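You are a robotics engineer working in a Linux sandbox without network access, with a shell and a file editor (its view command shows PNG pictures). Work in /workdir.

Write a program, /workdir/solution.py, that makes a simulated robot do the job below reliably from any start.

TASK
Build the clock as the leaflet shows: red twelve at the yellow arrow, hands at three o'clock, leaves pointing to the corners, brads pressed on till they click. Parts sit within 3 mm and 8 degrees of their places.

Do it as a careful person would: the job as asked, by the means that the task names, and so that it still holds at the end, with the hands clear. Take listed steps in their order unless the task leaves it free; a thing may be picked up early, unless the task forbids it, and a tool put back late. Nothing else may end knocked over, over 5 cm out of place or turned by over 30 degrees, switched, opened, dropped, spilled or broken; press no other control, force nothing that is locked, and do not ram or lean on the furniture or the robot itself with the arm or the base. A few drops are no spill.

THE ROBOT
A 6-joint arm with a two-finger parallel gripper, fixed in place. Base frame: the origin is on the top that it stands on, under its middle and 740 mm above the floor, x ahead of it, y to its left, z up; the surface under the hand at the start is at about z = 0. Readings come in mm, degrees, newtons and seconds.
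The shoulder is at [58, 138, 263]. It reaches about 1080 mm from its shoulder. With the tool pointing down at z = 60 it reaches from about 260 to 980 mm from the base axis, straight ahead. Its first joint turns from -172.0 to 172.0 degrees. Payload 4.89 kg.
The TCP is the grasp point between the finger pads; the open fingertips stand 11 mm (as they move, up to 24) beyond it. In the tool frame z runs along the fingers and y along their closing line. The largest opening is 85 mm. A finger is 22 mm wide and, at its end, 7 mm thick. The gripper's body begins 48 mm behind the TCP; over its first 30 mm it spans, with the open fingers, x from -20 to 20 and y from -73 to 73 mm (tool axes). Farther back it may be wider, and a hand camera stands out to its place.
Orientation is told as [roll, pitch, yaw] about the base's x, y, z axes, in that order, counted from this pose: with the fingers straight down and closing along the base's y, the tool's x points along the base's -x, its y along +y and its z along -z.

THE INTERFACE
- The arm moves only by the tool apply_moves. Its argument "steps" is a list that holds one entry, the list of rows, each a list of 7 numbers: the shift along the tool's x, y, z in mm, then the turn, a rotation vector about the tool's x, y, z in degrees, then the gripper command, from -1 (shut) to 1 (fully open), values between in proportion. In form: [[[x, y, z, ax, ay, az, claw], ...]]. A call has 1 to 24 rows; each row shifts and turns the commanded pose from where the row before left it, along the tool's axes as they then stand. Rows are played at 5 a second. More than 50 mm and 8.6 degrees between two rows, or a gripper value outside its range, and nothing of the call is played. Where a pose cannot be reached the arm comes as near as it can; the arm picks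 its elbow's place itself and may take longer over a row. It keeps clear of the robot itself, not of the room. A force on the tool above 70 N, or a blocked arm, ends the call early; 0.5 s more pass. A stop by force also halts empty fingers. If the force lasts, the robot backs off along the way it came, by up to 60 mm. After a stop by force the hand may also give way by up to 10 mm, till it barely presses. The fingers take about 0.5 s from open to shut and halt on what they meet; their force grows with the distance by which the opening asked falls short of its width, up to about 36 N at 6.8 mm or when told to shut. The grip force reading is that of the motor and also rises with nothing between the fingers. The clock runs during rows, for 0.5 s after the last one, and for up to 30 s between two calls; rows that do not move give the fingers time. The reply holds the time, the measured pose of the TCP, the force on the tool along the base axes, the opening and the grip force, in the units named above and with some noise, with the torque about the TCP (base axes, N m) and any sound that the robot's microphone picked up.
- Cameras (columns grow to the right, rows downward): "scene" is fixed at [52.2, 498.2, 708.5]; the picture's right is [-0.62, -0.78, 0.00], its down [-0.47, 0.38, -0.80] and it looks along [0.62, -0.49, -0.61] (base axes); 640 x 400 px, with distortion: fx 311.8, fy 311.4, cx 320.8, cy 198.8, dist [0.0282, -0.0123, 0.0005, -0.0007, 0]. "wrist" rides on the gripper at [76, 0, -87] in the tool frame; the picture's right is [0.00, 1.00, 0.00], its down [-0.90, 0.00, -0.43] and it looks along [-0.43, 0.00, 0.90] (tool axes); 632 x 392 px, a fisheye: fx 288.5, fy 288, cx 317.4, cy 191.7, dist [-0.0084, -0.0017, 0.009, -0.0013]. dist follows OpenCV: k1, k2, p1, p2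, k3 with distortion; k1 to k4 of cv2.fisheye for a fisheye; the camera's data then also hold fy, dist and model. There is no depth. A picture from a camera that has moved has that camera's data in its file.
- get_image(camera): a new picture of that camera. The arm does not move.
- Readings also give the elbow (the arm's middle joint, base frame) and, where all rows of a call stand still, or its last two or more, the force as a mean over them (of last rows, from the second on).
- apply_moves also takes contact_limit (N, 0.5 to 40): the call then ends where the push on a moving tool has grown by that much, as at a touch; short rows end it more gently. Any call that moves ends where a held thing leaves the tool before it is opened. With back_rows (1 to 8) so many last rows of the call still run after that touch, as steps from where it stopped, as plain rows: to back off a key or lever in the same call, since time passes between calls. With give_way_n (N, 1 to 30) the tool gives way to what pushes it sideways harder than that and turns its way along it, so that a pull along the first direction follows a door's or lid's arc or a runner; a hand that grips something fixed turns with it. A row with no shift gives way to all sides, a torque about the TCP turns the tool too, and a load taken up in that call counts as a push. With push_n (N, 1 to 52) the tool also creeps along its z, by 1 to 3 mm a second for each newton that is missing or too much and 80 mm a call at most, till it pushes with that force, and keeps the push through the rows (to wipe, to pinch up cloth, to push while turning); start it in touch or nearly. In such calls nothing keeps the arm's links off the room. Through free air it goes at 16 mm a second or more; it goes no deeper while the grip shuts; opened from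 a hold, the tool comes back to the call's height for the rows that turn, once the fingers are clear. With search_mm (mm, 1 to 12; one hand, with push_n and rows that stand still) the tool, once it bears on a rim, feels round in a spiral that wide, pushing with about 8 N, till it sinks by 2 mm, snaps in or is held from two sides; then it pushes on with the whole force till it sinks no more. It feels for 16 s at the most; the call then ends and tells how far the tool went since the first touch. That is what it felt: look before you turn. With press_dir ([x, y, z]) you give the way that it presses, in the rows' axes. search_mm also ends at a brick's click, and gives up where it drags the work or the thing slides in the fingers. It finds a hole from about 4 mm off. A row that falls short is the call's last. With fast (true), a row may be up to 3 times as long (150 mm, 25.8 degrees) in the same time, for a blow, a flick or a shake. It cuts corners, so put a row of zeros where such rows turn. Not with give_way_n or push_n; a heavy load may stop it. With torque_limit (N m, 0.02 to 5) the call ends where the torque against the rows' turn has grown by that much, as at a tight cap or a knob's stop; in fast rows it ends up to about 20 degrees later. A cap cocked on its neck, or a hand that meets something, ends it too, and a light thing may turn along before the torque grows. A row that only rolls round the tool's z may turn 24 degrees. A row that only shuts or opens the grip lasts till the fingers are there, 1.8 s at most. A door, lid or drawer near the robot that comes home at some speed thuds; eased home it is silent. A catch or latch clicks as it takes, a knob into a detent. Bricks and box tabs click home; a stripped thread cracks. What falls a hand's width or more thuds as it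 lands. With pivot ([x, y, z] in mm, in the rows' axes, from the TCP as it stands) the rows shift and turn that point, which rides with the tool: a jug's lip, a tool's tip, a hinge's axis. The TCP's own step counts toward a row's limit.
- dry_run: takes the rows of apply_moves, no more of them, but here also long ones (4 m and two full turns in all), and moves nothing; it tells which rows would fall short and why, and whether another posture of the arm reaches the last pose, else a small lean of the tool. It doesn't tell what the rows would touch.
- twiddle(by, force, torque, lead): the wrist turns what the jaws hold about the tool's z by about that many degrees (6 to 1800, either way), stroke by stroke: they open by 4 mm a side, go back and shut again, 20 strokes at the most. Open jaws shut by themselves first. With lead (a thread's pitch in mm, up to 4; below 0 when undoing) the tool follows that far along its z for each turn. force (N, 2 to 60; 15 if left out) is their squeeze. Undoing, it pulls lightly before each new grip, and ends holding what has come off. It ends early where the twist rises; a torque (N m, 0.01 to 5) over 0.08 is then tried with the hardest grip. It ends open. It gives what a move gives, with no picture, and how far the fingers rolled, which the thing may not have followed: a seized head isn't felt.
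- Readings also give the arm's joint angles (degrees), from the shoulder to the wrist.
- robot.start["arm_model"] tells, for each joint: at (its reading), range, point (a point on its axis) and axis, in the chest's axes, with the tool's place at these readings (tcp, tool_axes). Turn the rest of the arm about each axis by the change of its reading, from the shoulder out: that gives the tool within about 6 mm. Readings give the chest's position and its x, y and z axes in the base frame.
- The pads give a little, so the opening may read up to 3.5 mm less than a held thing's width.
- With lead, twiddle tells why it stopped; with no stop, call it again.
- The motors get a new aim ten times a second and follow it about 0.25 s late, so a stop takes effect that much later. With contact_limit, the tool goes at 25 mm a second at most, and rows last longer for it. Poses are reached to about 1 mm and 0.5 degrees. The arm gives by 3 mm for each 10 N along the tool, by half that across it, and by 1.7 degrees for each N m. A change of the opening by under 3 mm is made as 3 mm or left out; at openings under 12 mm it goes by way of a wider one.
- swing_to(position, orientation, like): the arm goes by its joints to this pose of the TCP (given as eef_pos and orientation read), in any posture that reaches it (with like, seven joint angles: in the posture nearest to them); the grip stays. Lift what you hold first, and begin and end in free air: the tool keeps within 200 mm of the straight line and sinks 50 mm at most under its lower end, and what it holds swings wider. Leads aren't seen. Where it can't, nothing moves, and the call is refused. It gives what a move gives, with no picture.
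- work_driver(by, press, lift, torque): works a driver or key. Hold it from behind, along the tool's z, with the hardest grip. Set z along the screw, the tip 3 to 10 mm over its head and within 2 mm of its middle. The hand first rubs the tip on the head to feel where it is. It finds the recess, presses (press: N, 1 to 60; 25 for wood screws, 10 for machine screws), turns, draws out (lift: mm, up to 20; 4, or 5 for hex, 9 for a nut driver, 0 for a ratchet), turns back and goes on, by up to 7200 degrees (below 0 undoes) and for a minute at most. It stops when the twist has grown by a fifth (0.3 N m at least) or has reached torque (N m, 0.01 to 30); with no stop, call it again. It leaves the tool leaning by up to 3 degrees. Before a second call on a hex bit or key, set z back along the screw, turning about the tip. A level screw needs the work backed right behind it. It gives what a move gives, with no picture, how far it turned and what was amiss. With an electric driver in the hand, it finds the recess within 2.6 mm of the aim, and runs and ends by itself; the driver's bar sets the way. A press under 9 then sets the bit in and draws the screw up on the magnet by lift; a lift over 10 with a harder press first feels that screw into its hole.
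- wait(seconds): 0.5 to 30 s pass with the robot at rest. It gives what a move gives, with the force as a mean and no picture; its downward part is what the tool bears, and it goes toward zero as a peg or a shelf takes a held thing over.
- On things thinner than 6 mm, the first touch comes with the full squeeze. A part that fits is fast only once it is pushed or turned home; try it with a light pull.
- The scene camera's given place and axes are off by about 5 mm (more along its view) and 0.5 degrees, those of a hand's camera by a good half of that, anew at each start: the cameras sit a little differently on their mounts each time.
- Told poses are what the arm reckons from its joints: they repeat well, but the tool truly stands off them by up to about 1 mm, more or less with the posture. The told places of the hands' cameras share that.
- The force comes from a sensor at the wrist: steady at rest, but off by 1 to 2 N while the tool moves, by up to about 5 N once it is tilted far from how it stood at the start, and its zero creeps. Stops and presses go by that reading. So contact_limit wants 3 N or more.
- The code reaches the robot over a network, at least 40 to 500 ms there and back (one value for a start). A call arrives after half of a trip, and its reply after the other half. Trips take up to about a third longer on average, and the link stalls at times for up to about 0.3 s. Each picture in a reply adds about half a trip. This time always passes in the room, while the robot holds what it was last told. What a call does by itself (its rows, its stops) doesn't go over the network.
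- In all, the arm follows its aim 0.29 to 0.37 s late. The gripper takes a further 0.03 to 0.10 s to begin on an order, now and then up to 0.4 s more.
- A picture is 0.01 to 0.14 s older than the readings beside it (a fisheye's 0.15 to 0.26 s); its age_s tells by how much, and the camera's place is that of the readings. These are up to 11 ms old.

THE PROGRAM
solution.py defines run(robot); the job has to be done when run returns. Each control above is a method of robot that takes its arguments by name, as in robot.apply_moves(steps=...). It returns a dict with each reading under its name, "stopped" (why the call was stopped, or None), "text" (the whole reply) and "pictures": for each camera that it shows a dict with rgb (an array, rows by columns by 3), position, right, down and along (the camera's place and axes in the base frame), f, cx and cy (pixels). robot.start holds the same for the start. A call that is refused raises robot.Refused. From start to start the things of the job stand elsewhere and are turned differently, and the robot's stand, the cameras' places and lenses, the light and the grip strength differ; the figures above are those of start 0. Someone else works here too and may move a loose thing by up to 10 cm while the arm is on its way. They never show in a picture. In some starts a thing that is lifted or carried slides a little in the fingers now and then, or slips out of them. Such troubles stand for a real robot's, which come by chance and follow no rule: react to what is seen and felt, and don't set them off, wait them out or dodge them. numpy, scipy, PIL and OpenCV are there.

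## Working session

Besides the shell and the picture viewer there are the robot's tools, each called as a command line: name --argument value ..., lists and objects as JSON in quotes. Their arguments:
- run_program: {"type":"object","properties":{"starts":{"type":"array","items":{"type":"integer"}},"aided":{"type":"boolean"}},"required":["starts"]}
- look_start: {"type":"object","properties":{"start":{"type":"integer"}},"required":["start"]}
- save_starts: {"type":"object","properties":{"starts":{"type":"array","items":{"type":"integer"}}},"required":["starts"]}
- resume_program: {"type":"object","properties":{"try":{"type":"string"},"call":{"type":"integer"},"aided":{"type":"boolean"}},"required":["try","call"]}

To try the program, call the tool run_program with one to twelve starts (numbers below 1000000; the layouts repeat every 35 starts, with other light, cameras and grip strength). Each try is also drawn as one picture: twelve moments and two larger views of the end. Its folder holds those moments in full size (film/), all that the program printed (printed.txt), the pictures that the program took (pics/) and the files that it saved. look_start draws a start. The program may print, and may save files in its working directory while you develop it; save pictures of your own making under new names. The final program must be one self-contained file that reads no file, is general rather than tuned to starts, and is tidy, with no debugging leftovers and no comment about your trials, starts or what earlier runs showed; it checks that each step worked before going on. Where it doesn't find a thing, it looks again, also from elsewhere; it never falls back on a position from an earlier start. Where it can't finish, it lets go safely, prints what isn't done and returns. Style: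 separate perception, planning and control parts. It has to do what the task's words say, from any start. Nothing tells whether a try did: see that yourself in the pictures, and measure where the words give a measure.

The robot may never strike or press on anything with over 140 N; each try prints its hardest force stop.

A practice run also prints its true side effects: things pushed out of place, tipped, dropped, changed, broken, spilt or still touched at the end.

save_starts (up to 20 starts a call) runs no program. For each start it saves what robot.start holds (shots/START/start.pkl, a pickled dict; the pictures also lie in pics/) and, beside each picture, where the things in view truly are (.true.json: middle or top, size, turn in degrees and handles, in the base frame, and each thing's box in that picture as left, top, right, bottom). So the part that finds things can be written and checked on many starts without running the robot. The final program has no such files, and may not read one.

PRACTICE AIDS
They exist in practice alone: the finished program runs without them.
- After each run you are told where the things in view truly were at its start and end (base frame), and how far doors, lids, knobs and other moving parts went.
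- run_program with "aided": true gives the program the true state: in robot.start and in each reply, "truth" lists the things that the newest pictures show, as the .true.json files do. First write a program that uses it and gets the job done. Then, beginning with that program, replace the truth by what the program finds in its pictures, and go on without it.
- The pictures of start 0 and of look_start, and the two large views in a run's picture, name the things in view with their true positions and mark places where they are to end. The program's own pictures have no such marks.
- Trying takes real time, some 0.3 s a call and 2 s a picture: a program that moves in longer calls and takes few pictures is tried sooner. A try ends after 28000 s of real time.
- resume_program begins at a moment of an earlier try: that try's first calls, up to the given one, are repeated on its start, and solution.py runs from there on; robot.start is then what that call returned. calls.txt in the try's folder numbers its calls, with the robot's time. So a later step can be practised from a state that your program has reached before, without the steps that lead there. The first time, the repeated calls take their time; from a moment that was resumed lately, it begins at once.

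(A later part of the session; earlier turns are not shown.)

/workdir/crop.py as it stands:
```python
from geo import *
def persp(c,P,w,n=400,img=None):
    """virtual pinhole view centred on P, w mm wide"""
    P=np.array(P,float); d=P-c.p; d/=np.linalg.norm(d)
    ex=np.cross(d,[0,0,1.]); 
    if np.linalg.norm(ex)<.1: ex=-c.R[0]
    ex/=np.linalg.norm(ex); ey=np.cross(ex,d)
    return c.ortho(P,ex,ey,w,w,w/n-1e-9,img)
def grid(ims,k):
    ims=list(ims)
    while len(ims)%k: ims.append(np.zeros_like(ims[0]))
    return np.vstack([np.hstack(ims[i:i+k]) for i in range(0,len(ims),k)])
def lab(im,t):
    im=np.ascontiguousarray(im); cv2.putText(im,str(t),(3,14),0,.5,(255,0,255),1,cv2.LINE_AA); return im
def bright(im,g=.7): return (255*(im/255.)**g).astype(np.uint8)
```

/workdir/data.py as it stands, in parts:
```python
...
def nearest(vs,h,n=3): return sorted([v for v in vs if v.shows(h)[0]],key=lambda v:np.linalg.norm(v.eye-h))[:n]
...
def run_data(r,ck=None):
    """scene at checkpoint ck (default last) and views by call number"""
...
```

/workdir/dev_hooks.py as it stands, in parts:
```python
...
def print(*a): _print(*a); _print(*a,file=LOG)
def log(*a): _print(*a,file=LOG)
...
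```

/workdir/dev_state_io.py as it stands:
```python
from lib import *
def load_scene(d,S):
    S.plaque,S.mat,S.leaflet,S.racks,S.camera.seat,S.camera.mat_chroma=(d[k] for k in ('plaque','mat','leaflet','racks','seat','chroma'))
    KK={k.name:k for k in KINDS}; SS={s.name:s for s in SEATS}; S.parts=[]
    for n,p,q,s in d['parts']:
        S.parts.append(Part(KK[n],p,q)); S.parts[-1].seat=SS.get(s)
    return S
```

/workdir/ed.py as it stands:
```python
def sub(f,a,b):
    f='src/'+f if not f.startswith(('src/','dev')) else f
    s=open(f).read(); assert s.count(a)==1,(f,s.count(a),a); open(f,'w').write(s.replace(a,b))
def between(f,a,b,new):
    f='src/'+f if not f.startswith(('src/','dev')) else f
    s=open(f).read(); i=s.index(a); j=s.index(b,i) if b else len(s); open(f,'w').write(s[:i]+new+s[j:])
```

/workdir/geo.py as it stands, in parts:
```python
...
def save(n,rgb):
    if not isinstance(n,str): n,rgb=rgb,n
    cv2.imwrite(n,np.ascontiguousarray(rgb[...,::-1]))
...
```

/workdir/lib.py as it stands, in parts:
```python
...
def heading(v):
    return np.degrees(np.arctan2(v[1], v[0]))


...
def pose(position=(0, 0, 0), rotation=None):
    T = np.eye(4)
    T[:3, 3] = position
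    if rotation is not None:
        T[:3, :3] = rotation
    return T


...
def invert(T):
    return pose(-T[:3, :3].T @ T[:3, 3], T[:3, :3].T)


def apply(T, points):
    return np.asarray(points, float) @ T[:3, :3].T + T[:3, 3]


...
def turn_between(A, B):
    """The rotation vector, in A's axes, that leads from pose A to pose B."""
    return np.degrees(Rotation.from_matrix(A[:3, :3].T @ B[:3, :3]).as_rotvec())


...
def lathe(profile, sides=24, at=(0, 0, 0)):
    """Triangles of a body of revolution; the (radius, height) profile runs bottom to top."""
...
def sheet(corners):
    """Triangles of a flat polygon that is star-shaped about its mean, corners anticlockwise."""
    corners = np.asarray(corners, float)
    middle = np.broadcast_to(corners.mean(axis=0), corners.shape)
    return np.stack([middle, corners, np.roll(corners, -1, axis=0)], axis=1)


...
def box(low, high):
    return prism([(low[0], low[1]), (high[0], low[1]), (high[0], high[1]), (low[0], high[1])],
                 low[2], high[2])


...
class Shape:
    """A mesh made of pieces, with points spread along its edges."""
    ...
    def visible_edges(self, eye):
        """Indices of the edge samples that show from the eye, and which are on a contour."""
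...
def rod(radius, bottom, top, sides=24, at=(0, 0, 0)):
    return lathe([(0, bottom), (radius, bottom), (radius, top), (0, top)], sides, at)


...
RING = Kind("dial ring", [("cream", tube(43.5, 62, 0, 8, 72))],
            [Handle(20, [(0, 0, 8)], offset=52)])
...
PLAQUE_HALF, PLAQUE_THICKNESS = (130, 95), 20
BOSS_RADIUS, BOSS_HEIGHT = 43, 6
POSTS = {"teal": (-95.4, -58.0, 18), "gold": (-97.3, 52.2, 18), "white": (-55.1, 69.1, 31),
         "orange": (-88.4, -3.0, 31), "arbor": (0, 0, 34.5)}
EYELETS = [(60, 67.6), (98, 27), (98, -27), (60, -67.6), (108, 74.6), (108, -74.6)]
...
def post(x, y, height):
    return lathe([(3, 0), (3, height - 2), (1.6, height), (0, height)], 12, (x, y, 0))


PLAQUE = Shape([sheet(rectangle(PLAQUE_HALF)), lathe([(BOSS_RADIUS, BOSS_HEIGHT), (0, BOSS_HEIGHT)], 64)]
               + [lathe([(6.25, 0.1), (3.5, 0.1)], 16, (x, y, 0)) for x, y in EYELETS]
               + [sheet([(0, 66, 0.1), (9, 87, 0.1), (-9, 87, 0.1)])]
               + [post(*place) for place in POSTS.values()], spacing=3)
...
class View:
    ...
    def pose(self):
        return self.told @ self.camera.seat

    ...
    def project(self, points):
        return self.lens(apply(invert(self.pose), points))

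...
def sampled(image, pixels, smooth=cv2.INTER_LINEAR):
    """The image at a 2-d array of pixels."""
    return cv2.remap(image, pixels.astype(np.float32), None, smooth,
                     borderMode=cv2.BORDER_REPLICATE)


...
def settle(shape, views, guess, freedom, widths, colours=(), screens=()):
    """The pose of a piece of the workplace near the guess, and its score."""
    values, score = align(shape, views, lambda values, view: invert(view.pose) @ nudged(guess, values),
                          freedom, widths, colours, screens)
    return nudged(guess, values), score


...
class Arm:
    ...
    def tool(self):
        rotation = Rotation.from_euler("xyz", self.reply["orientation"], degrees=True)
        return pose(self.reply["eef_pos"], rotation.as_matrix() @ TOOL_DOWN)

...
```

```bash
cd /workdir && grep -vE "plaque|measure|above|audit|on seat" runs/030_start0/log.txt | sed -E 's/ +/ /g; s/yaw\+0.0 //g' | cut -c1-150
```

```text
== #374 blue flower t=746 cpu=1
 379 take blue flower [ 494.74 -111.54 17.45] 55.75 w 35 5.5 tilt 17.33 41.91 tip [ 1.62 -0.43 10.14] short 0.0
 384 grip 35.1 35.3 [0.68 0.27 0.11]
 389 before T:[-0.3 0.1 -0.7] tilt 1/0
 389 in hand 0.46 0.49 [0. 0.03 0.34] -0.0 [0.43 0.03 0.26] [-0. -1.52 0. ]
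 389 stem 0.47 [0. 0.1 0.62]
 389 after T:[ 0.1 -0. -0.3] tilt 1/0
 392 height 11.41 1.6 [0.2, -0.4, 0.3]
 393 height 1.61 1.6 [0.2, -0.2, 0.5]
 401 seated T:[-0.1 0.5 -1.5] tilt 0/0 T:[-0.5 0.5 -0.4] tilt 0/0
== #402 upper red flower t=806 cpu=5
 402 take red flower [ 419.69 -180.91 26.99] 0.0 w 35 5.5 tilt 18.0 17.88 tip [ 2.01 -1.16 4.87] short 0.0
 407 grip 34.3 31.2 [0.67 0.09 0.07]
 412 before T:[0.3 0.4 0.2] tilt 1/0
 412 in hand 0.49 0.53 [-0.26 0. 0. ] 0.0 [ 0.46 0.01 -0.4 ] [ 0. -2.22 0. ]
 412 stem 0.23 [-0.87 -0.39 0. ]
 412 after T:[0.1 0.4 0.3] tilt 1/0
 416 height 9.18 1.6 [3.1, -2.1, 0.1]
 417 height 8.88 1.6 [3.1, -2.0, -1.5]
 418 height 8.38 1.6 [2.7, -1.7, -1.3]
 421 before T:[0.1 0. 0.2] tilt 2/0
 421 in hand 0.49 0.52 [ 0.49 -0. 0. ] -0.0 [ 0.56 0.01 -0.11] [ 0. -2.51 0. ]
 421 stem 0.24 [ 0.73 -0.68 0. ]
 421 after T:[0.5 0. 0. ] tilt 2/0
 423 height 1.22 1.6 [-0.1, -0.5, 0.8]
 426 seated T:[ 0.3 0.7 -1.6] tilt 0/0 T:[ 0.4 0.8 -1. ] tilt 0/0
== #427 yellow flower t=848 cpu=7
 427 take yellow flower [ 324.53 -356.9 14.22] 0.0 w 35 5.5 tilt 18.0 17.84 tip [ 1.16 -2.01 4.87] short 0.0
 433 grip 34.3 34.5 [ 0.11 -0.06 -0.16]
 438 before T:[ 1. -0.2 -1. ] tilt 1/0
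 438 in hand 0.39 0.42 [ 0.99 -0.04 0. ] -0.0 [ 0.28 -0.05 0.85] [-0. -1.39 -0. ]
 438 stem 0.36 [ 1.21 -0.75 0. ]
 438 after T:[ 2.1 0.6 -1.3] tilt 1/0
 440 height 12.09 1.6 [-0.1, -0.6, 0.0]
 443 before T:[ 2.5 0.9 -1.2] tilt 3/0
 443 in hand 0.41 0.4 [0.05 0. 0. ] -0.0 [-0.25 0. -0.16] [0. 1.43 0. ]
 443 stem 0.24 [0.02 0.16 0. ]
 443 after T:[ 2.6 0.9 -1.3] tilt 3/0
 445 height 12.29 1.6 [-0.1, -0.3, 0.7]
 448 before T:[ 2.7 0.3 -1.7] tilt 4/0
 448 in hand 0.37 0.38 [ 0.01 -0.02 0. ] -0.0 [-0.44 -0.03 -0.18] [0. 2.58 0. ]
 448 stem 0.23 [-0.28 -0.48 0. ]
 448 after T:[ 2.7 0.4 -1.7] tilt 4/0
 451 height 12.33 1.6 [0.4, -0.4, 0.5]
 454 before T:[ 2.8 0.1 -1.3] tilt 4/0
 454 in hand 0.38 0.42 [-0.17 -0.02 0. ] -0.0 [-0.61 -0.02 -0.35] [0. 2.85 0. ]
 454 stem 0.31 [-1.89 -0.26 0. ]
 454 after T:[ 1. 0.3 -0.8] tilt 4/0
 456 height 1.29 1.6 [0.3, -0.3, 0.2]
 459 seated T:[ 1.4 -0.2 -1.7] tilt 0/0 T:[ 1.2 -0. -0.7] tilt 0/0
== #460 lower red flower t=907 cpu=11
 460 take red flower [ 456.25 -240.48 14.62] 0.0 w 35 5.5 tilt 18.0 17.95 tip [2.32 0. 4.87] short 0.0
 467 grip 34.1 27.9 [-0.38 -0.45 -0.22]
 472 before T:[1.5 0.4 0.2] tilt 0/0
 472 in hand 0.5 0.53 [-0.15 -0.05 0. ] 0.0 [ 0.6 -0.05 -0.63] [-0. -2.59 0. ]
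 472 stem 0.28 [-0.67 -0.33 0. ]
 472 after T:[1.3 0.4 0.2] tilt 0/0
 475 height 13.09 1.6 [0.4, -0.3, -0.3]
 478 before T:[ 1.9 -0.1 -0.4] tilt 2/0
 478 in hand 0.52 0.54 [-0.38 -0.03 0. ] -0.0 [ 0.73 -0.03 -1.03] [-0. -2.49 0. ]
 478 stem 0.4 [-1.43 -0.13 0. ]
 478 after T:[0.5 0.1 0. ] tilt 2/0
 481 height 9.33 1.6 [3.3, -2.1, -2.0]
 482 height 9.03 1.6 [2.4, -3.2, 0.4]
 483 height 8.13 1.6 [3.1, -2.3, -0.6]
 486 before T:[0.2 0.2 0.3] tilt 0/0
 486 in hand 0.49 0.53 [ 1.3 -0.04 0. ] 0.0 [ 0.51 -0.03 0.43] [-0. -2.09 0. ]
 486 stem 0.35 [ 0.72 -0.3 0. ]
 486 after T:[0.8 0.5 0. ] tilt 0/0
 490 height 12.7 1.6 [-0.4, -0.1, 4.1]
 493 before T:[1. 0.4 0.1] tilt 2/0
 493 in hand 0.49 0.53 [ 0.07 -0.01 0. ] 0.0 [ 0.58 0.01 -0.34] [-0. -2.44 0. ]
 493 stem 0.36 [-0.62 0.21 0. ]
 493 after T:[0.5 0.2 0.3] tilt 2/0
 496 height 11.23 1.6 [-0.1, 0.3, 1.8]
 497 height 1.33 1.6 [0.1, -0.5, -0.1]
 500 seated T:[ 0.6 -0.1 -1.6] tilt 0/0 T:[ 0.3 -0.3 -1. ] tilt 0/0
== #501 upper leaves t=975 cpu=14
 506 take leaf sprig [ 409.23 -307.77 8.95] 89.57 w 42.78 5.5 tilt 29.65 59.83 tip [6.62 9.38 4.57] short 6.01
 512 grip 31.2 5.0 [-0.3 -0.03 -0.78]
 518 before T:[-1.9 0.2 0.9] yaw+12.9 tilt 1/0
 518 in hand 0.49 0.48 [-0.96 -1.93 -0. ] 12.83 [-1.41 -2.07 -0.13] [ 0.32 3.12 12.9 ]
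 518 after T:[-1. 0.3 2.3] yaw+0.1 tilt 1/0
 520 height 6.52 6.34 [1.5, 1.1, 0.9]
 528 seated T:[ 0.1 1. -1.2] yaw-0.4 tilt 0/0 T:[-10.7 8.6 -0.1] yaw-61.1 tilt 0/0
 528 take leaf sprig [450.47 -39.8 29.03] 0.0 w 16.0 5.5 tilt 0.0 0.17 tip [-0. -7.5 2.02] short 0.0
 535 grip 13.3 7.9 [ 0.25 -0.12 0.29]
 536 turned sprig -61.35 0.0 [0.8, -2.0, 0.4]
 544 seated T:[-0.1 1. -1.6] yaw-0.5 tilt 0/0 T:[ 2.7 3.5 -0.1] yaw+1.1 tilt 0/0
 544 take leaf sprig [449.48 -38.96 29.41] 0.0 w 44.44 5.5 tilt 18.0 18.13 tip [-2.33 12.01 4.22] short 0.08
 551 grip 42.1 35.7 [-0.23 -0.94 -0.39]
 554 before T:[ 2.3 2.1 -0.6] yaw-2.1 tilt 0/0
 554 in hand 0.42 0.42 [-0.01 1.46 0. ] 0.39 [ 0.03 1.48 -0.01] [-0. -0.6 0.74]
 554 stem 0.23 [-0.82 1.24 0. ]
 554 after T:[ 2.4 0.7 -0.6] yaw-2.5 tilt 0/0
 557 height 2.1 1.6 [0.6, 0.0, -0.2]
 560 seated T:[-1.1 0.7 -1. ] yaw-1.2 tilt 0/0 T:[-1.5 0.6 -0.9] yaw-2.9 tilt 0/0
== #561 lower leaves t=1100 cpu=24
 566 take leaf sprig [248.16 90.58 12.88] 171.91 w 16.0 4.0 tilt 21.94 60.0 tip [0. 4.2 5.78] short 0.0
 572 grip 13.3 7.1 [0.25 0.04 0.19]
 575 set down [580.47 321.95 43.42] 90.1
 591 take leaf sprig [556.21 347.63 16.7 ] 64.71 w 44.44 5.5 tilt 46.8 18.12 tip [-2.33 12.01 4.22] short 0.28
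 597 grip 33.5 12.2 [ 0.73 -0.26 0.37]
 603 before T:[0.7 0.9 1.6] yaw-3.8 tilt 2/0
 603 in hand 0.54 0.54 [0.68 0.61 0. ] -2.55 [0.04 0.62 0.39] [-0.03 1.34 -3.34]
 603 stem 0.4 [0.18 0.78 0. ]
 603 after T:[0.3 0. 1.7] yaw-1.2 tilt 2/0
 607 height 7.84 1.6 [0.7, -1.1, -0.9]
 608 height 6.34 1.6 [1.5, -0.7, -0.5]
 616 seated T:[ 0.6 1.7 -1.3] yaw-0.5 tilt 0/0 T:[ 1.6 3. -0.8] yaw-7.9 tilt 0/0
 616 take leaf sprig [347.31 67.71 29.12] 0.0 w 16.0 5.5 tilt 0.0 0.17 tip [-0. -7.5 2.02] short 0.0
 622 grip 13.3 8.3 [-0.07 0.49 -0.4 ]
 623 turned sprig -7.96 0.0 [0.6, -0.9, 0.0]
 631 seated T:[ 3.9 0.7 -6.3] yaw-0.7 tilt 0/0 T:[ 5.6 -0.2 -0.8] yaw+4.1 tilt 0/0
 631 take leaf sprig [343.05 68.72 34.12] 0.0 w 44.44 5.5 tilt 18.0 17.88 tip [-0.76 12.4 5.17] short 0.0
 638 grip 29.9 0.5 [-0.04 -0.48 -1.79]
lower leaves: the jaws did not close on the part as planned
 646 take leaf sprig [345.1 67.37 29.12] 0.0 w 16.0 4.0 tilt 0.0 0.17 tip [-0. -7.5 2.02] short 0.0
 652 grip 13.3 7.9 [ 0.61 -0.49 -0.25]
 655 before T:[-0.6 1.8 2.2] yaw-1.8 tilt 3/0
 655 in hand 0.57 0.57 [-0.64 0.06 0. ] -2.41 [ 0.27 0.19 -0.62] [ 0.06 -2.11 -1.97]
 655 after T:[-1.2 1.1 2.2] yaw+0.6 tilt 3/0
 659 height 13.96 1.6 [0.4, -0.5, 0.7]
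 662 before T:[-1.2 1.5 1.7] yaw+0.6 tilt 2/0
 662 in hand 0.57 0.57 [0.45 0.31 0. ] 0.59 [0.04 0.32 0.51] [0. 0.23 0.55]
 662 after T:[-0.8 1.4 1.7] tilt 2/0
 664 height 13.45 1.6 [0.5, -0.1, 2.7]
 667 before T:[-0.9 1.3 0.6] tilt 1/0
 667 in hand 0.55 0.56 [ 0.53 -0.13 0. ] -0.16 [-0.09 -0.1 1.08] [-0. 0.04 -0.18]
 667 after T:[-0.3 1.3 0.6] yaw+0.2 tilt 1/0
 671 height 13.29 1.6 [0.7, -0.7, 0.4]
 674 before T:[-0.1 1.4 -0.2] yaw+0.2 tilt 0/0
 674 in hand 0.54 0.55 [ 0.97 -0.07 0. ] -0.13 [-0.21 0.04 1.5 ] [-0. 1.29 -0.01]
 674 after T:[ 0.9 1.5 -0.2] yaw+0.3 tilt 0/0
 678 height 12.21 1.6 [0.9, -0.3, 0.0]
 681 before T:[ 0.5 1.4 -0.1] yaw+0.3 tilt 1/0
 681 in hand 0.53 0.55 [-0.28 -0.15 0. ] -0.58 [ 0.22 -0.23 0.54] [ 0.02 -3.05 -0.84]
 681 after T:[ 0.3 1.4 -0.1] yaw+0.9 tilt 1/0
 685 height 11.93 1.6 [1.3, 0.0, 0.7]
 688 before T:[ 1.1 2.2 -1.2] yaw-2.1 tilt 2/0
 688 in hand 0.49 0.54 [-0.25 0.13 0. ] -2.33 [ 0.42 -0.01 1.13] [ 0.1 -5.01 -2.6 ]
 688 after T:[ 0.9 1.5 -1.2] yaw+0.2 tilt 2/0
 690 height 11.59 1.6 [1.3, 0.1, 0.8]
 691 height 11.29 1.6 [1.1, -0.9, 0.2]
 692 height 10.89 1.6 [0.2, -0.5, 0.9]
 695 set down [626.11 257.4 23.01] 60.39
lower leaves: the part did not go into its seat
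 710 take leaf sprig [666.33 293.57 22.83] 171.19 w 16.0 5.5 tilt 8.81 60.0 tip [-0. -0. 4.98] short 0.0
 718 grip 13.3 8.8 [-0.78 -0.17 -0.22]
lower leaves: the part has slipped out of the fingers
 735 shove [669.02 300.96 33.5 ] [628.32 277.46 33.5 ] [633.7 280.6 33.2]
 742 take leaf sprig [613.69 256.62 16.68] 66.38 w 44.44 5.5 tilt 30.62 36.12 tip [-3.75 11.66 3.86] short 3.7
 747 grip 33.5 12.5 [ 0.34 0.07 -0.86]
 753 before T:[1.4 1.5 1.2] yaw-2.8 tilt 2/0
 753 in hand 0.51 0.5 [0.51 0.41 0.19] -2.4 [0.19 0.27 0.36] [ 0. -0.23 -3.07]
 753 stem 0.48 [ 0.51 0.67 -0.15]
 753 after T:[1.2 0.6 1.1] yaw-0.4 tilt 2/0
 757 height 11.69 3.49 [1.1, 0.9, -0.3]
 758 height 3.59 3.49 [3.0, 1.5, 2.0]
 761 seated T:[ 0.5 -0.7 -2.2] yaw-1.1 tilt 0/0 T:[ 0.9 0.2 -1.5] yaw-4.8 tilt 0/0
FAILED the dial ring does not sit as it should
== #828 end t=1689 cpu=85
```

```bash
cd /workdir && awk '/upper leaves t=/{f=1} f' runs/030_start0/log.txt | grep -E "plaque|on seat|turned|height" | sed -E 's/ +/ /g' | cut -c1-100 | head -40; cat > t.py <<'EOF'
from data import *
import lib; lib.note=lambda *a:None
S,V=run_data('030_start0'); ims=[]
print([n for n in V.numbers if 515<n<635])
for n in [k for k in V.numbers if 520<k<545][:6]+[k for k in V.numbers if 623<k<632][:3]:
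    v=V[n]; im=bright(v.rgb).copy()
    idx=PLAQUE.visible_edges(apply(invert(S.plaque),v.eye))[0]
    for p in v.project(apply(S.plaque,PLAQUE.points[idx])): cv2.circle(im,tuple(int(8*x) for x in p),6,(255,0,255),-1,cv2.LINE_AA,3)
    ims.append(lab(im[:,50:580],n))
save('v/a.png',grid(ims,3))
EOF
OMP_NUM_THREADS=1 python3 t.py
```

```text
 516 plaque 0.68 [-0.64 -0.1 -1.02]
 518 plaque 0.68 [-0.14 0.03 -0.46]
 520 height 6.52 6.34 [1.5, 1.1, 0.9]
 523 plaque 0.71 [ 0. -0.2 0.18]
 523 on seat 1.38 [ 0.76 -0.52 1.09] [ 0.01 -0.17 -61.47]
 528 on seat 1.4 [ 1.1 -0.21 1.19] [ 0.01 -0.17 -60.68]
 536 turned sprig -61.35 0.0 [0.8, -2.0, 0.4]
 539 plaque 0.56 [-1.86 -1.95 0.02]
 539 on seat 1.35 [2.23 0.78 4.66] [-0.08 -0.15 1.83]
 544 on seat 1.37 [2.38 2.5 1.55] [-0.07 -0.15 1.56]
 554 plaque 0.69 [2.41 1.96 0.78]
 557 height 2.1 1.6 [0.6, 0.0, -0.2]
 560 plaque 0.69 [-0.08 -0.14 0.07]
 560 on seat 1.26 [ 0.02 -0.16 0.08] [-0.07 -0.15 -1.69]
 601 plaque 0.69 [0.27 0.45 0.1 ]
 603 plaque 0.61 [0.46 0.34 0.07]
 607 height 7.84 1.6 [0.7, -1.1, -0.9]
 608 height 6.34 1.6 [1.5, -0.7, -0.5]
 611 plaque 0.56 [-0.27 -0.33 0.18]
 611 on seat 1.34 [0.75 0.14 0.76] [ 0.15 -0.07 -6.88]
 616 on seat 1.38 [ 0.91 -0.54 0.48] [ 0.15 -0.07 -7.4 ]
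 623 turned sprig -7.96 0.0 [0.6, -0.9, 0.0]
 626 plaque 0.82 [-4.98 -0. -0.05]
 626 on seat 1.34 [1.77 0.16 6.4 ] [ 0.14 -0.09 3.91]
 631 on seat 1.04 [1.66 0.34 5.53] [ 0.14 -0.09 4.87]
 655 plaque 0.83 [-1.31 0.2 0.03]
 659 height 13.96 1.6 [0.4, -0.5, 0.7]
 662 plaque 0.83 [-0.04 -0.07 0.01]
 664 height 13.45 1.6 [0.5, -0.1, 2.7]
 667 plaque 0.82 [ 0.07 -0.2 -0.04]
 671 height 13.29 1.6 [0.7, -0.7, 0.4]
 674 plaque 0.82 [ 0.19 -0.13 -0.02]
 678 height 12.21 1.6 [0.9, -0.3, 0.0]
 681 plaque 0.83 [-0.21 0.23 -0.01]
 685 height 11.93 1.6 [1.3, 0.0, 0.7]
 688 plaque 0.82 [-0.08 -0.11 -0.07]
 690 height 11.59 1.6 [1.3, 0.1, 0.8]
 691 height 11.29 1.6 [1.1, -0.9, 0.2]
 692 height 10.89 1.6 [0.2, -0.5, 0.9]
 751 plaque 0.65 [6.25 0.3 0.26]
[516, 518, 523, 526, 528, 532, 539, 542, 544, 547, 554, 560, 564, 566, 569, 580, 582, 584, 587, 589, 591, 594, 601, 603, 611, 614, 616, 620, 626, 629, 631, 634]
```

View /workdir/v/a.png

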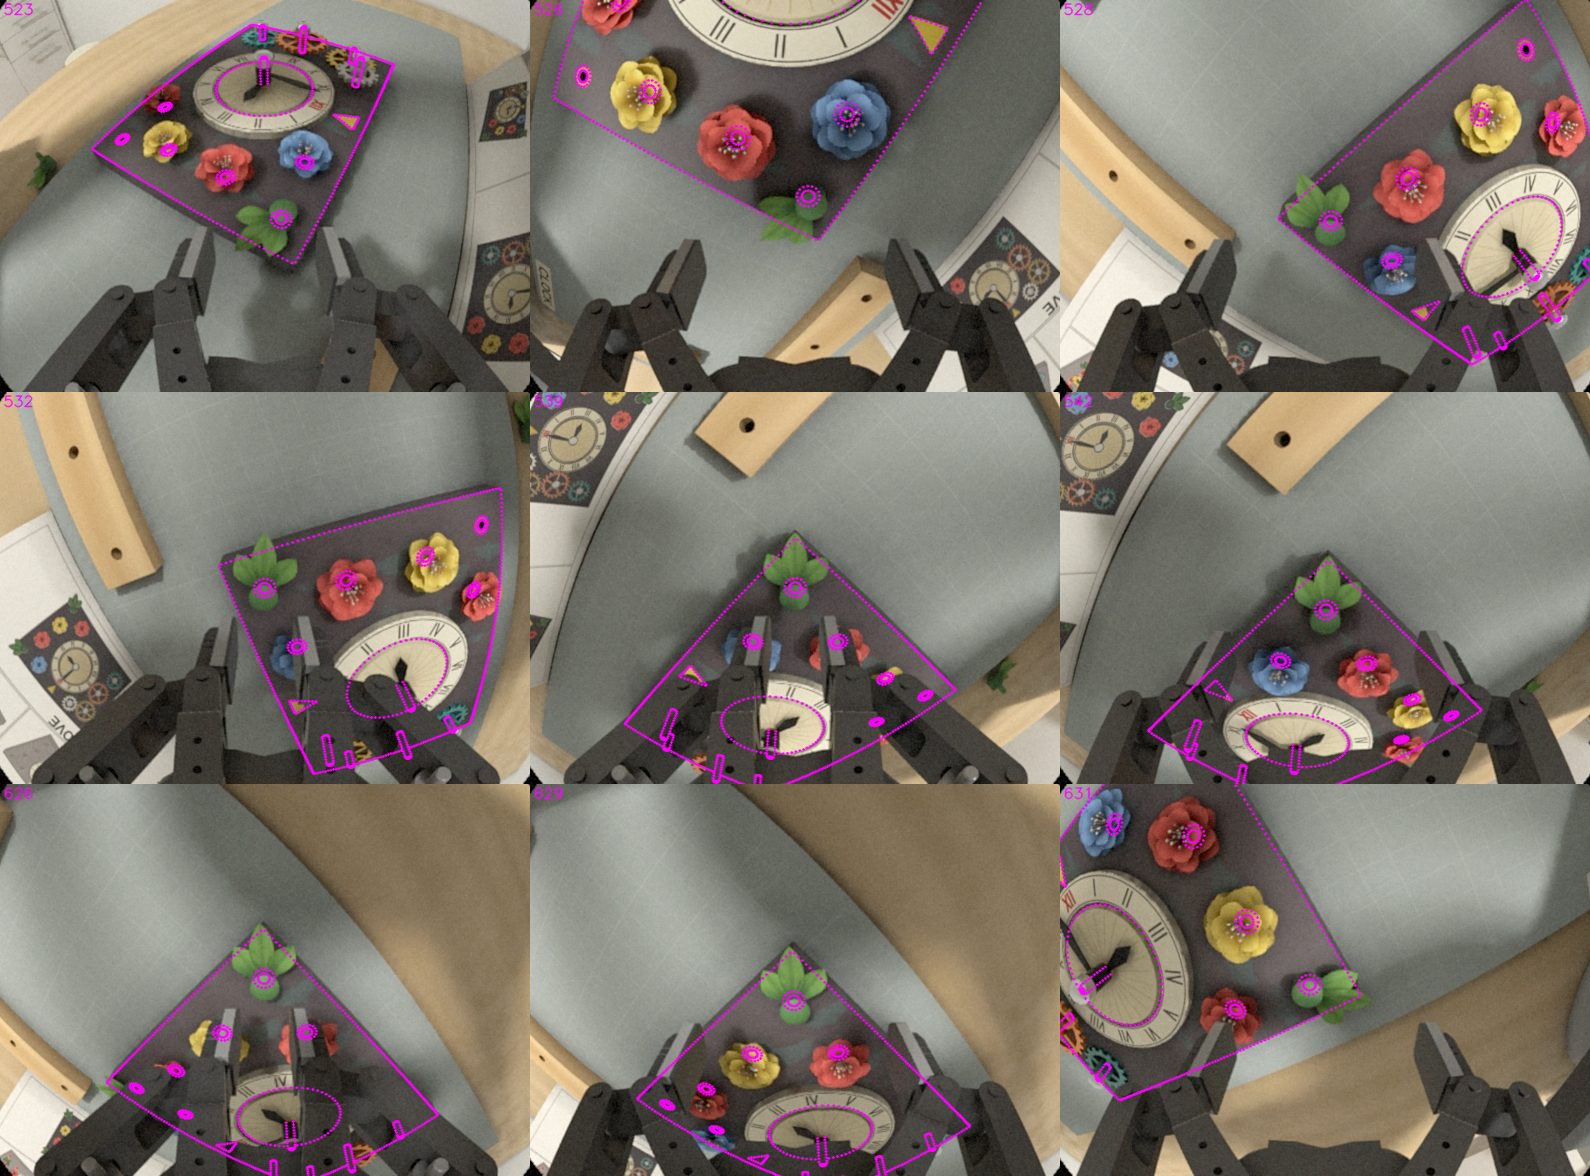

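```bash
cd /workdir && cat > e5.py <<'EOF'
from ed import *
f='c_parts.py'
between(f,"PLAQUE = Shape(","ARROW =",'''BOARD = box((*np.negative(PLAQUE_HALF), -PLAQUE_THICKNESS), (*PLAQUE_HALF, 0))
PLAQUE = Shape([BOARD, lathe([(BOSS_RADIUS, BOSS_HEIGHT), (0, BOSS_HEIGHT)], 64),
                sheet([(0, 66, 0.1), (9, 87, 0.1), (-9, 87, 0.1)]),
                *(lathe([(6.25, 0.1), (3.5, 0.1)], 16, (x, y, 0)) for x, y in EYELETS),
                *(post(*place) for place in POSTS.values())], spacing=3)
PLAQUE_SOLID = [BOARD, rod(BOSS_RADIUS, 0, BOSS_HEIGHT + 1, 48),
                *(post(*place) for place in POSTS.values())]
''')
EOF
cp lib.py lib_old.py; python3 e5.py; ./build.sh; cat > t.py <<'EOF'
from data import *
import lib,lib_old; lib.note=lambda *a:None
for r,ck,lo,hi in (('030_start0',501,515,660),('029_start5',485,500,626)):
  S,V=run_data(r,ck); scr=[p.solid for p in S.parts if p.seat]
  for n in [k for k in V.numbers if lo<k<hi]:
    if np.linalg.norm(V[n].tool[:2,3]-S.plaque[:2,3])>190 or V[n].opening>60: continue
    o=[]
    for sh in (lib_old.PLAQUE,PLAQUE):
        T,s=settle(sh,[V[n]],S.plaque,[3,3,.3,0,0,1],(4,2.5,1.5,1,.5,.3),(),scr)
        o.append('%.2f %s %+.1f'%(s,(T-S.plaque)[:3,3].round(1),turn_between(S.plaque,T)[2]))
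    print(n,*o,sep=' | ')
EOF
OMP_NUM_THREADS=1 python3 t.py
```

```text
516 | 0.66 [-0.6 -0.1 -1. ] +0.2 | 0.67 [-0.5  0.1 -1.1] +0.1
518 | 0.64 [-0.8 -0.1 -1.3] +0.1 | 0.63 [-0.6  0.1 -1.3] +0.1
523 | 0.65 [-0.7 -0.5 -0.9] +0.0 | 0.55 [-0.4 -0.1 -1.1] +0.0
532 | 0.69 [-0.3 -0.4 -0.4] -0.0 | 0.64 [-0.   0.1 -0.5] +0.1
539 | 0.46 [-2.5 -2.8  0.4] -0.0 | 0.38 [ 2.1 -1.9  0. ] -0.0
547 | 0.61 [-0.2 -0.7 -0.6] -0.1 | 0.47 [ 0.9  0.3 -0.6] -0.1
554 | 0.65 [-0.3 -0.4 -0.4] -0.1 | 0.45 [ 0.5  0.3 -0.5] -0.2
560 | 0.60 [-0.3 -0.4 -0.4] -0.2 | 0.48 [ 0.7  0.6 -0.5] -0.2
601 | 0.68 [-0.1  0.1 -0.2] -0.0 | 0.62 [ 0.4 -0.9 -0.7] -0.2
603 | 0.57 [ 0.4  0.6 -0.2] +0.0 | 0.53 [ 0.9 -0.  -0.5] +0.2
611 | 0.51 [ 0.1  0.1 -0. ] -0.1 | 0.47 [ 0.5 -0.6 -0.3] +0.2
620 | 0.63 [-4.9  0.9  0.2] -0.0 | 0.49 [ 0.  -0.2 -0.4] -0.0
626 | 0.64 [-4.9  0.  -0.1] -0.2 | 0.55 [ 0.1 -0.1 -0.2] -0.1
634 | 0.60 [-0.5 -1.1  0. ] -0.0 | 0.62 [ 0.1 -0.3 -0.4] -0.1
650 | 0.63 [-4.9  0.3 -0. ] -0.2 | 0.55 [ 0.1 -0.3 -0.3] -0.2
655 | 0.41 [-0.8  0.1 -0.1] +0.1 | 0.55 [-0.3  0.1 -0.3] +0.1
501 | 0.76 [ 0.3 -0.1 -0.2] -0.2 | 0.72 [ 0.1  0.  -0.3] -0.1
503 | 0.63 [0.8 0.1 0.3] -0.1 | 0.56 [0.5 0.2 0.1] -0.1
510 | 0.54 [ 0.2 -0.  -0.4] -0.2 | 0.52 [-0.1  0.1 -0.5] -0.1
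518 | 0.63 [-0.1  0.2 -0.4] +0.0 | 0.63 [-0.1  0.2 -0.4] +0.0
524 | 0.63 [-0.   0.4 -0.5] +0.1 | 0.63 [-0.   0.4 -0.5] +0.1
532 | 0.62 [ 0.1  0.4 -0.4] +0.1 | 0.62 [ 0.1  0.4 -0.4] +0.1
538 | 0.65 [ 0.3  0.5 -0.3] +0.3 | 0.65 [ 0.3  0.5 -0.3] +0.3
582 | 0.70 [ 0.1 -1.7  0. ] +0.1 | 0.60 [ 0.2 -0.3 -0.6] +0.3
584 | 0.65 [ 0.2 -1.9 -0. ] +0.1 | 0.58 [ 0.3  0.1 -0.7] +0.3
589 | 0.64 [ 0.2 -1.3 -0.1] +0.3 | 0.56 [ 0.1  0.1 -0.8] +0.2
595 | 0.45 [ 0.4 -1.5 -0.1] +0.2 | 0.47 [ 0.7  0.3 -0.7] +0.1
605 | 0.62 [-1.3 -1.5 -0.2] +0.2 | 0.57 [-0.1 -0.3 -0.3] +0.2
612 | 0.39 [-1.   0.8  0.1] +0.7 | 0.43 [-0.4 -0.   0.2] +0.4
```

```bash
cd /workdir && cat > t2.py <<'EOF'
from data import *
import lib; lib.note=lambda *a:None
ims=[]
for r,yaw in (('026_start5',-95),('026_start1',None),('026_start10',None),('026_start0',-95)):
    S,V=run_data(r); cks=sorted(V.C); S0,_=run_data(r,cks[0]); ring=[p for p in S0.parts if p.kind is RING][0]
    line=[l for l in open(f'runs/{r}/log.txt') if ' measured ' in l][0]; print(r,line.strip(), heading(ring.pose[:3,0]))
    n=int(line.split()[0]); v=V[n]
    a=np.radians(np.arange(90-25,90+25,.125)); band=apply(ring.pose,np.arange(64,42,-.125)[:,None,None]*np.stack([np.cos(a),np.sin(a),0*a],1)+8*Z)
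    vs=[V[k] for k in V.numbers if k<=n]; top=apply(ring.pose,(0,53,8))
    for w in nearest(vs,top,2): ims.append(lab(bright(sampled(w.rgb,w.project(band),cv2.INTER_CUBIC))[:,::-1],r))
    for w in nearest([V[k] for k in V.numbers if cks[1]<k<cks[9]],apply(S.plaque,(0,53,8)),2):
        band=apply(S.plaque,np.arange(64,42,-.125)[:,None,None]*np.stack([np.cos(a),np.sin(a),0*a],1)+8*Z)
        ims.append(lab(bright(sampled(w.rgb,w.project(band),cv2.INTER_CUBIC))[:,::-1],'seated'))
for im in ims: im[:40,200]=(255,0,255)
save('v/a.png',grid(ims,4))
EOF
OMP_NUM_THREADS=1 python3 t2.py
```

```text
026_start5 62 measured [ 0.19  0.1  -0.17] [-0.    0.   -0.15] T:[-0.5 -0.5 -0. ] yaw-0.9 tilt 0/0 -94.2936815287663
026_start1 57 measured [ 0.99  0.81 -0.75] [-0.    0.   -1.13] T:[ 1.2 -0.2 -0. ] yaw-1.9 tilt 0/0 -94.24865710201507
026_start10 63 measured [ 1.73 -0.57 -0.39] [-0.    0.    2.37] T:[ 0.6  0.1 -0. ] yaw+2.0 tilt 0/0 -139.60314887898164
026_start0 62 measured [ 3.87  1.   -0.3 ] [-0.    0.   -4.48] T:[ 0.3  0.4 -0. ] yaw-4.5 tilt 0/0 -94.9406334411593
```

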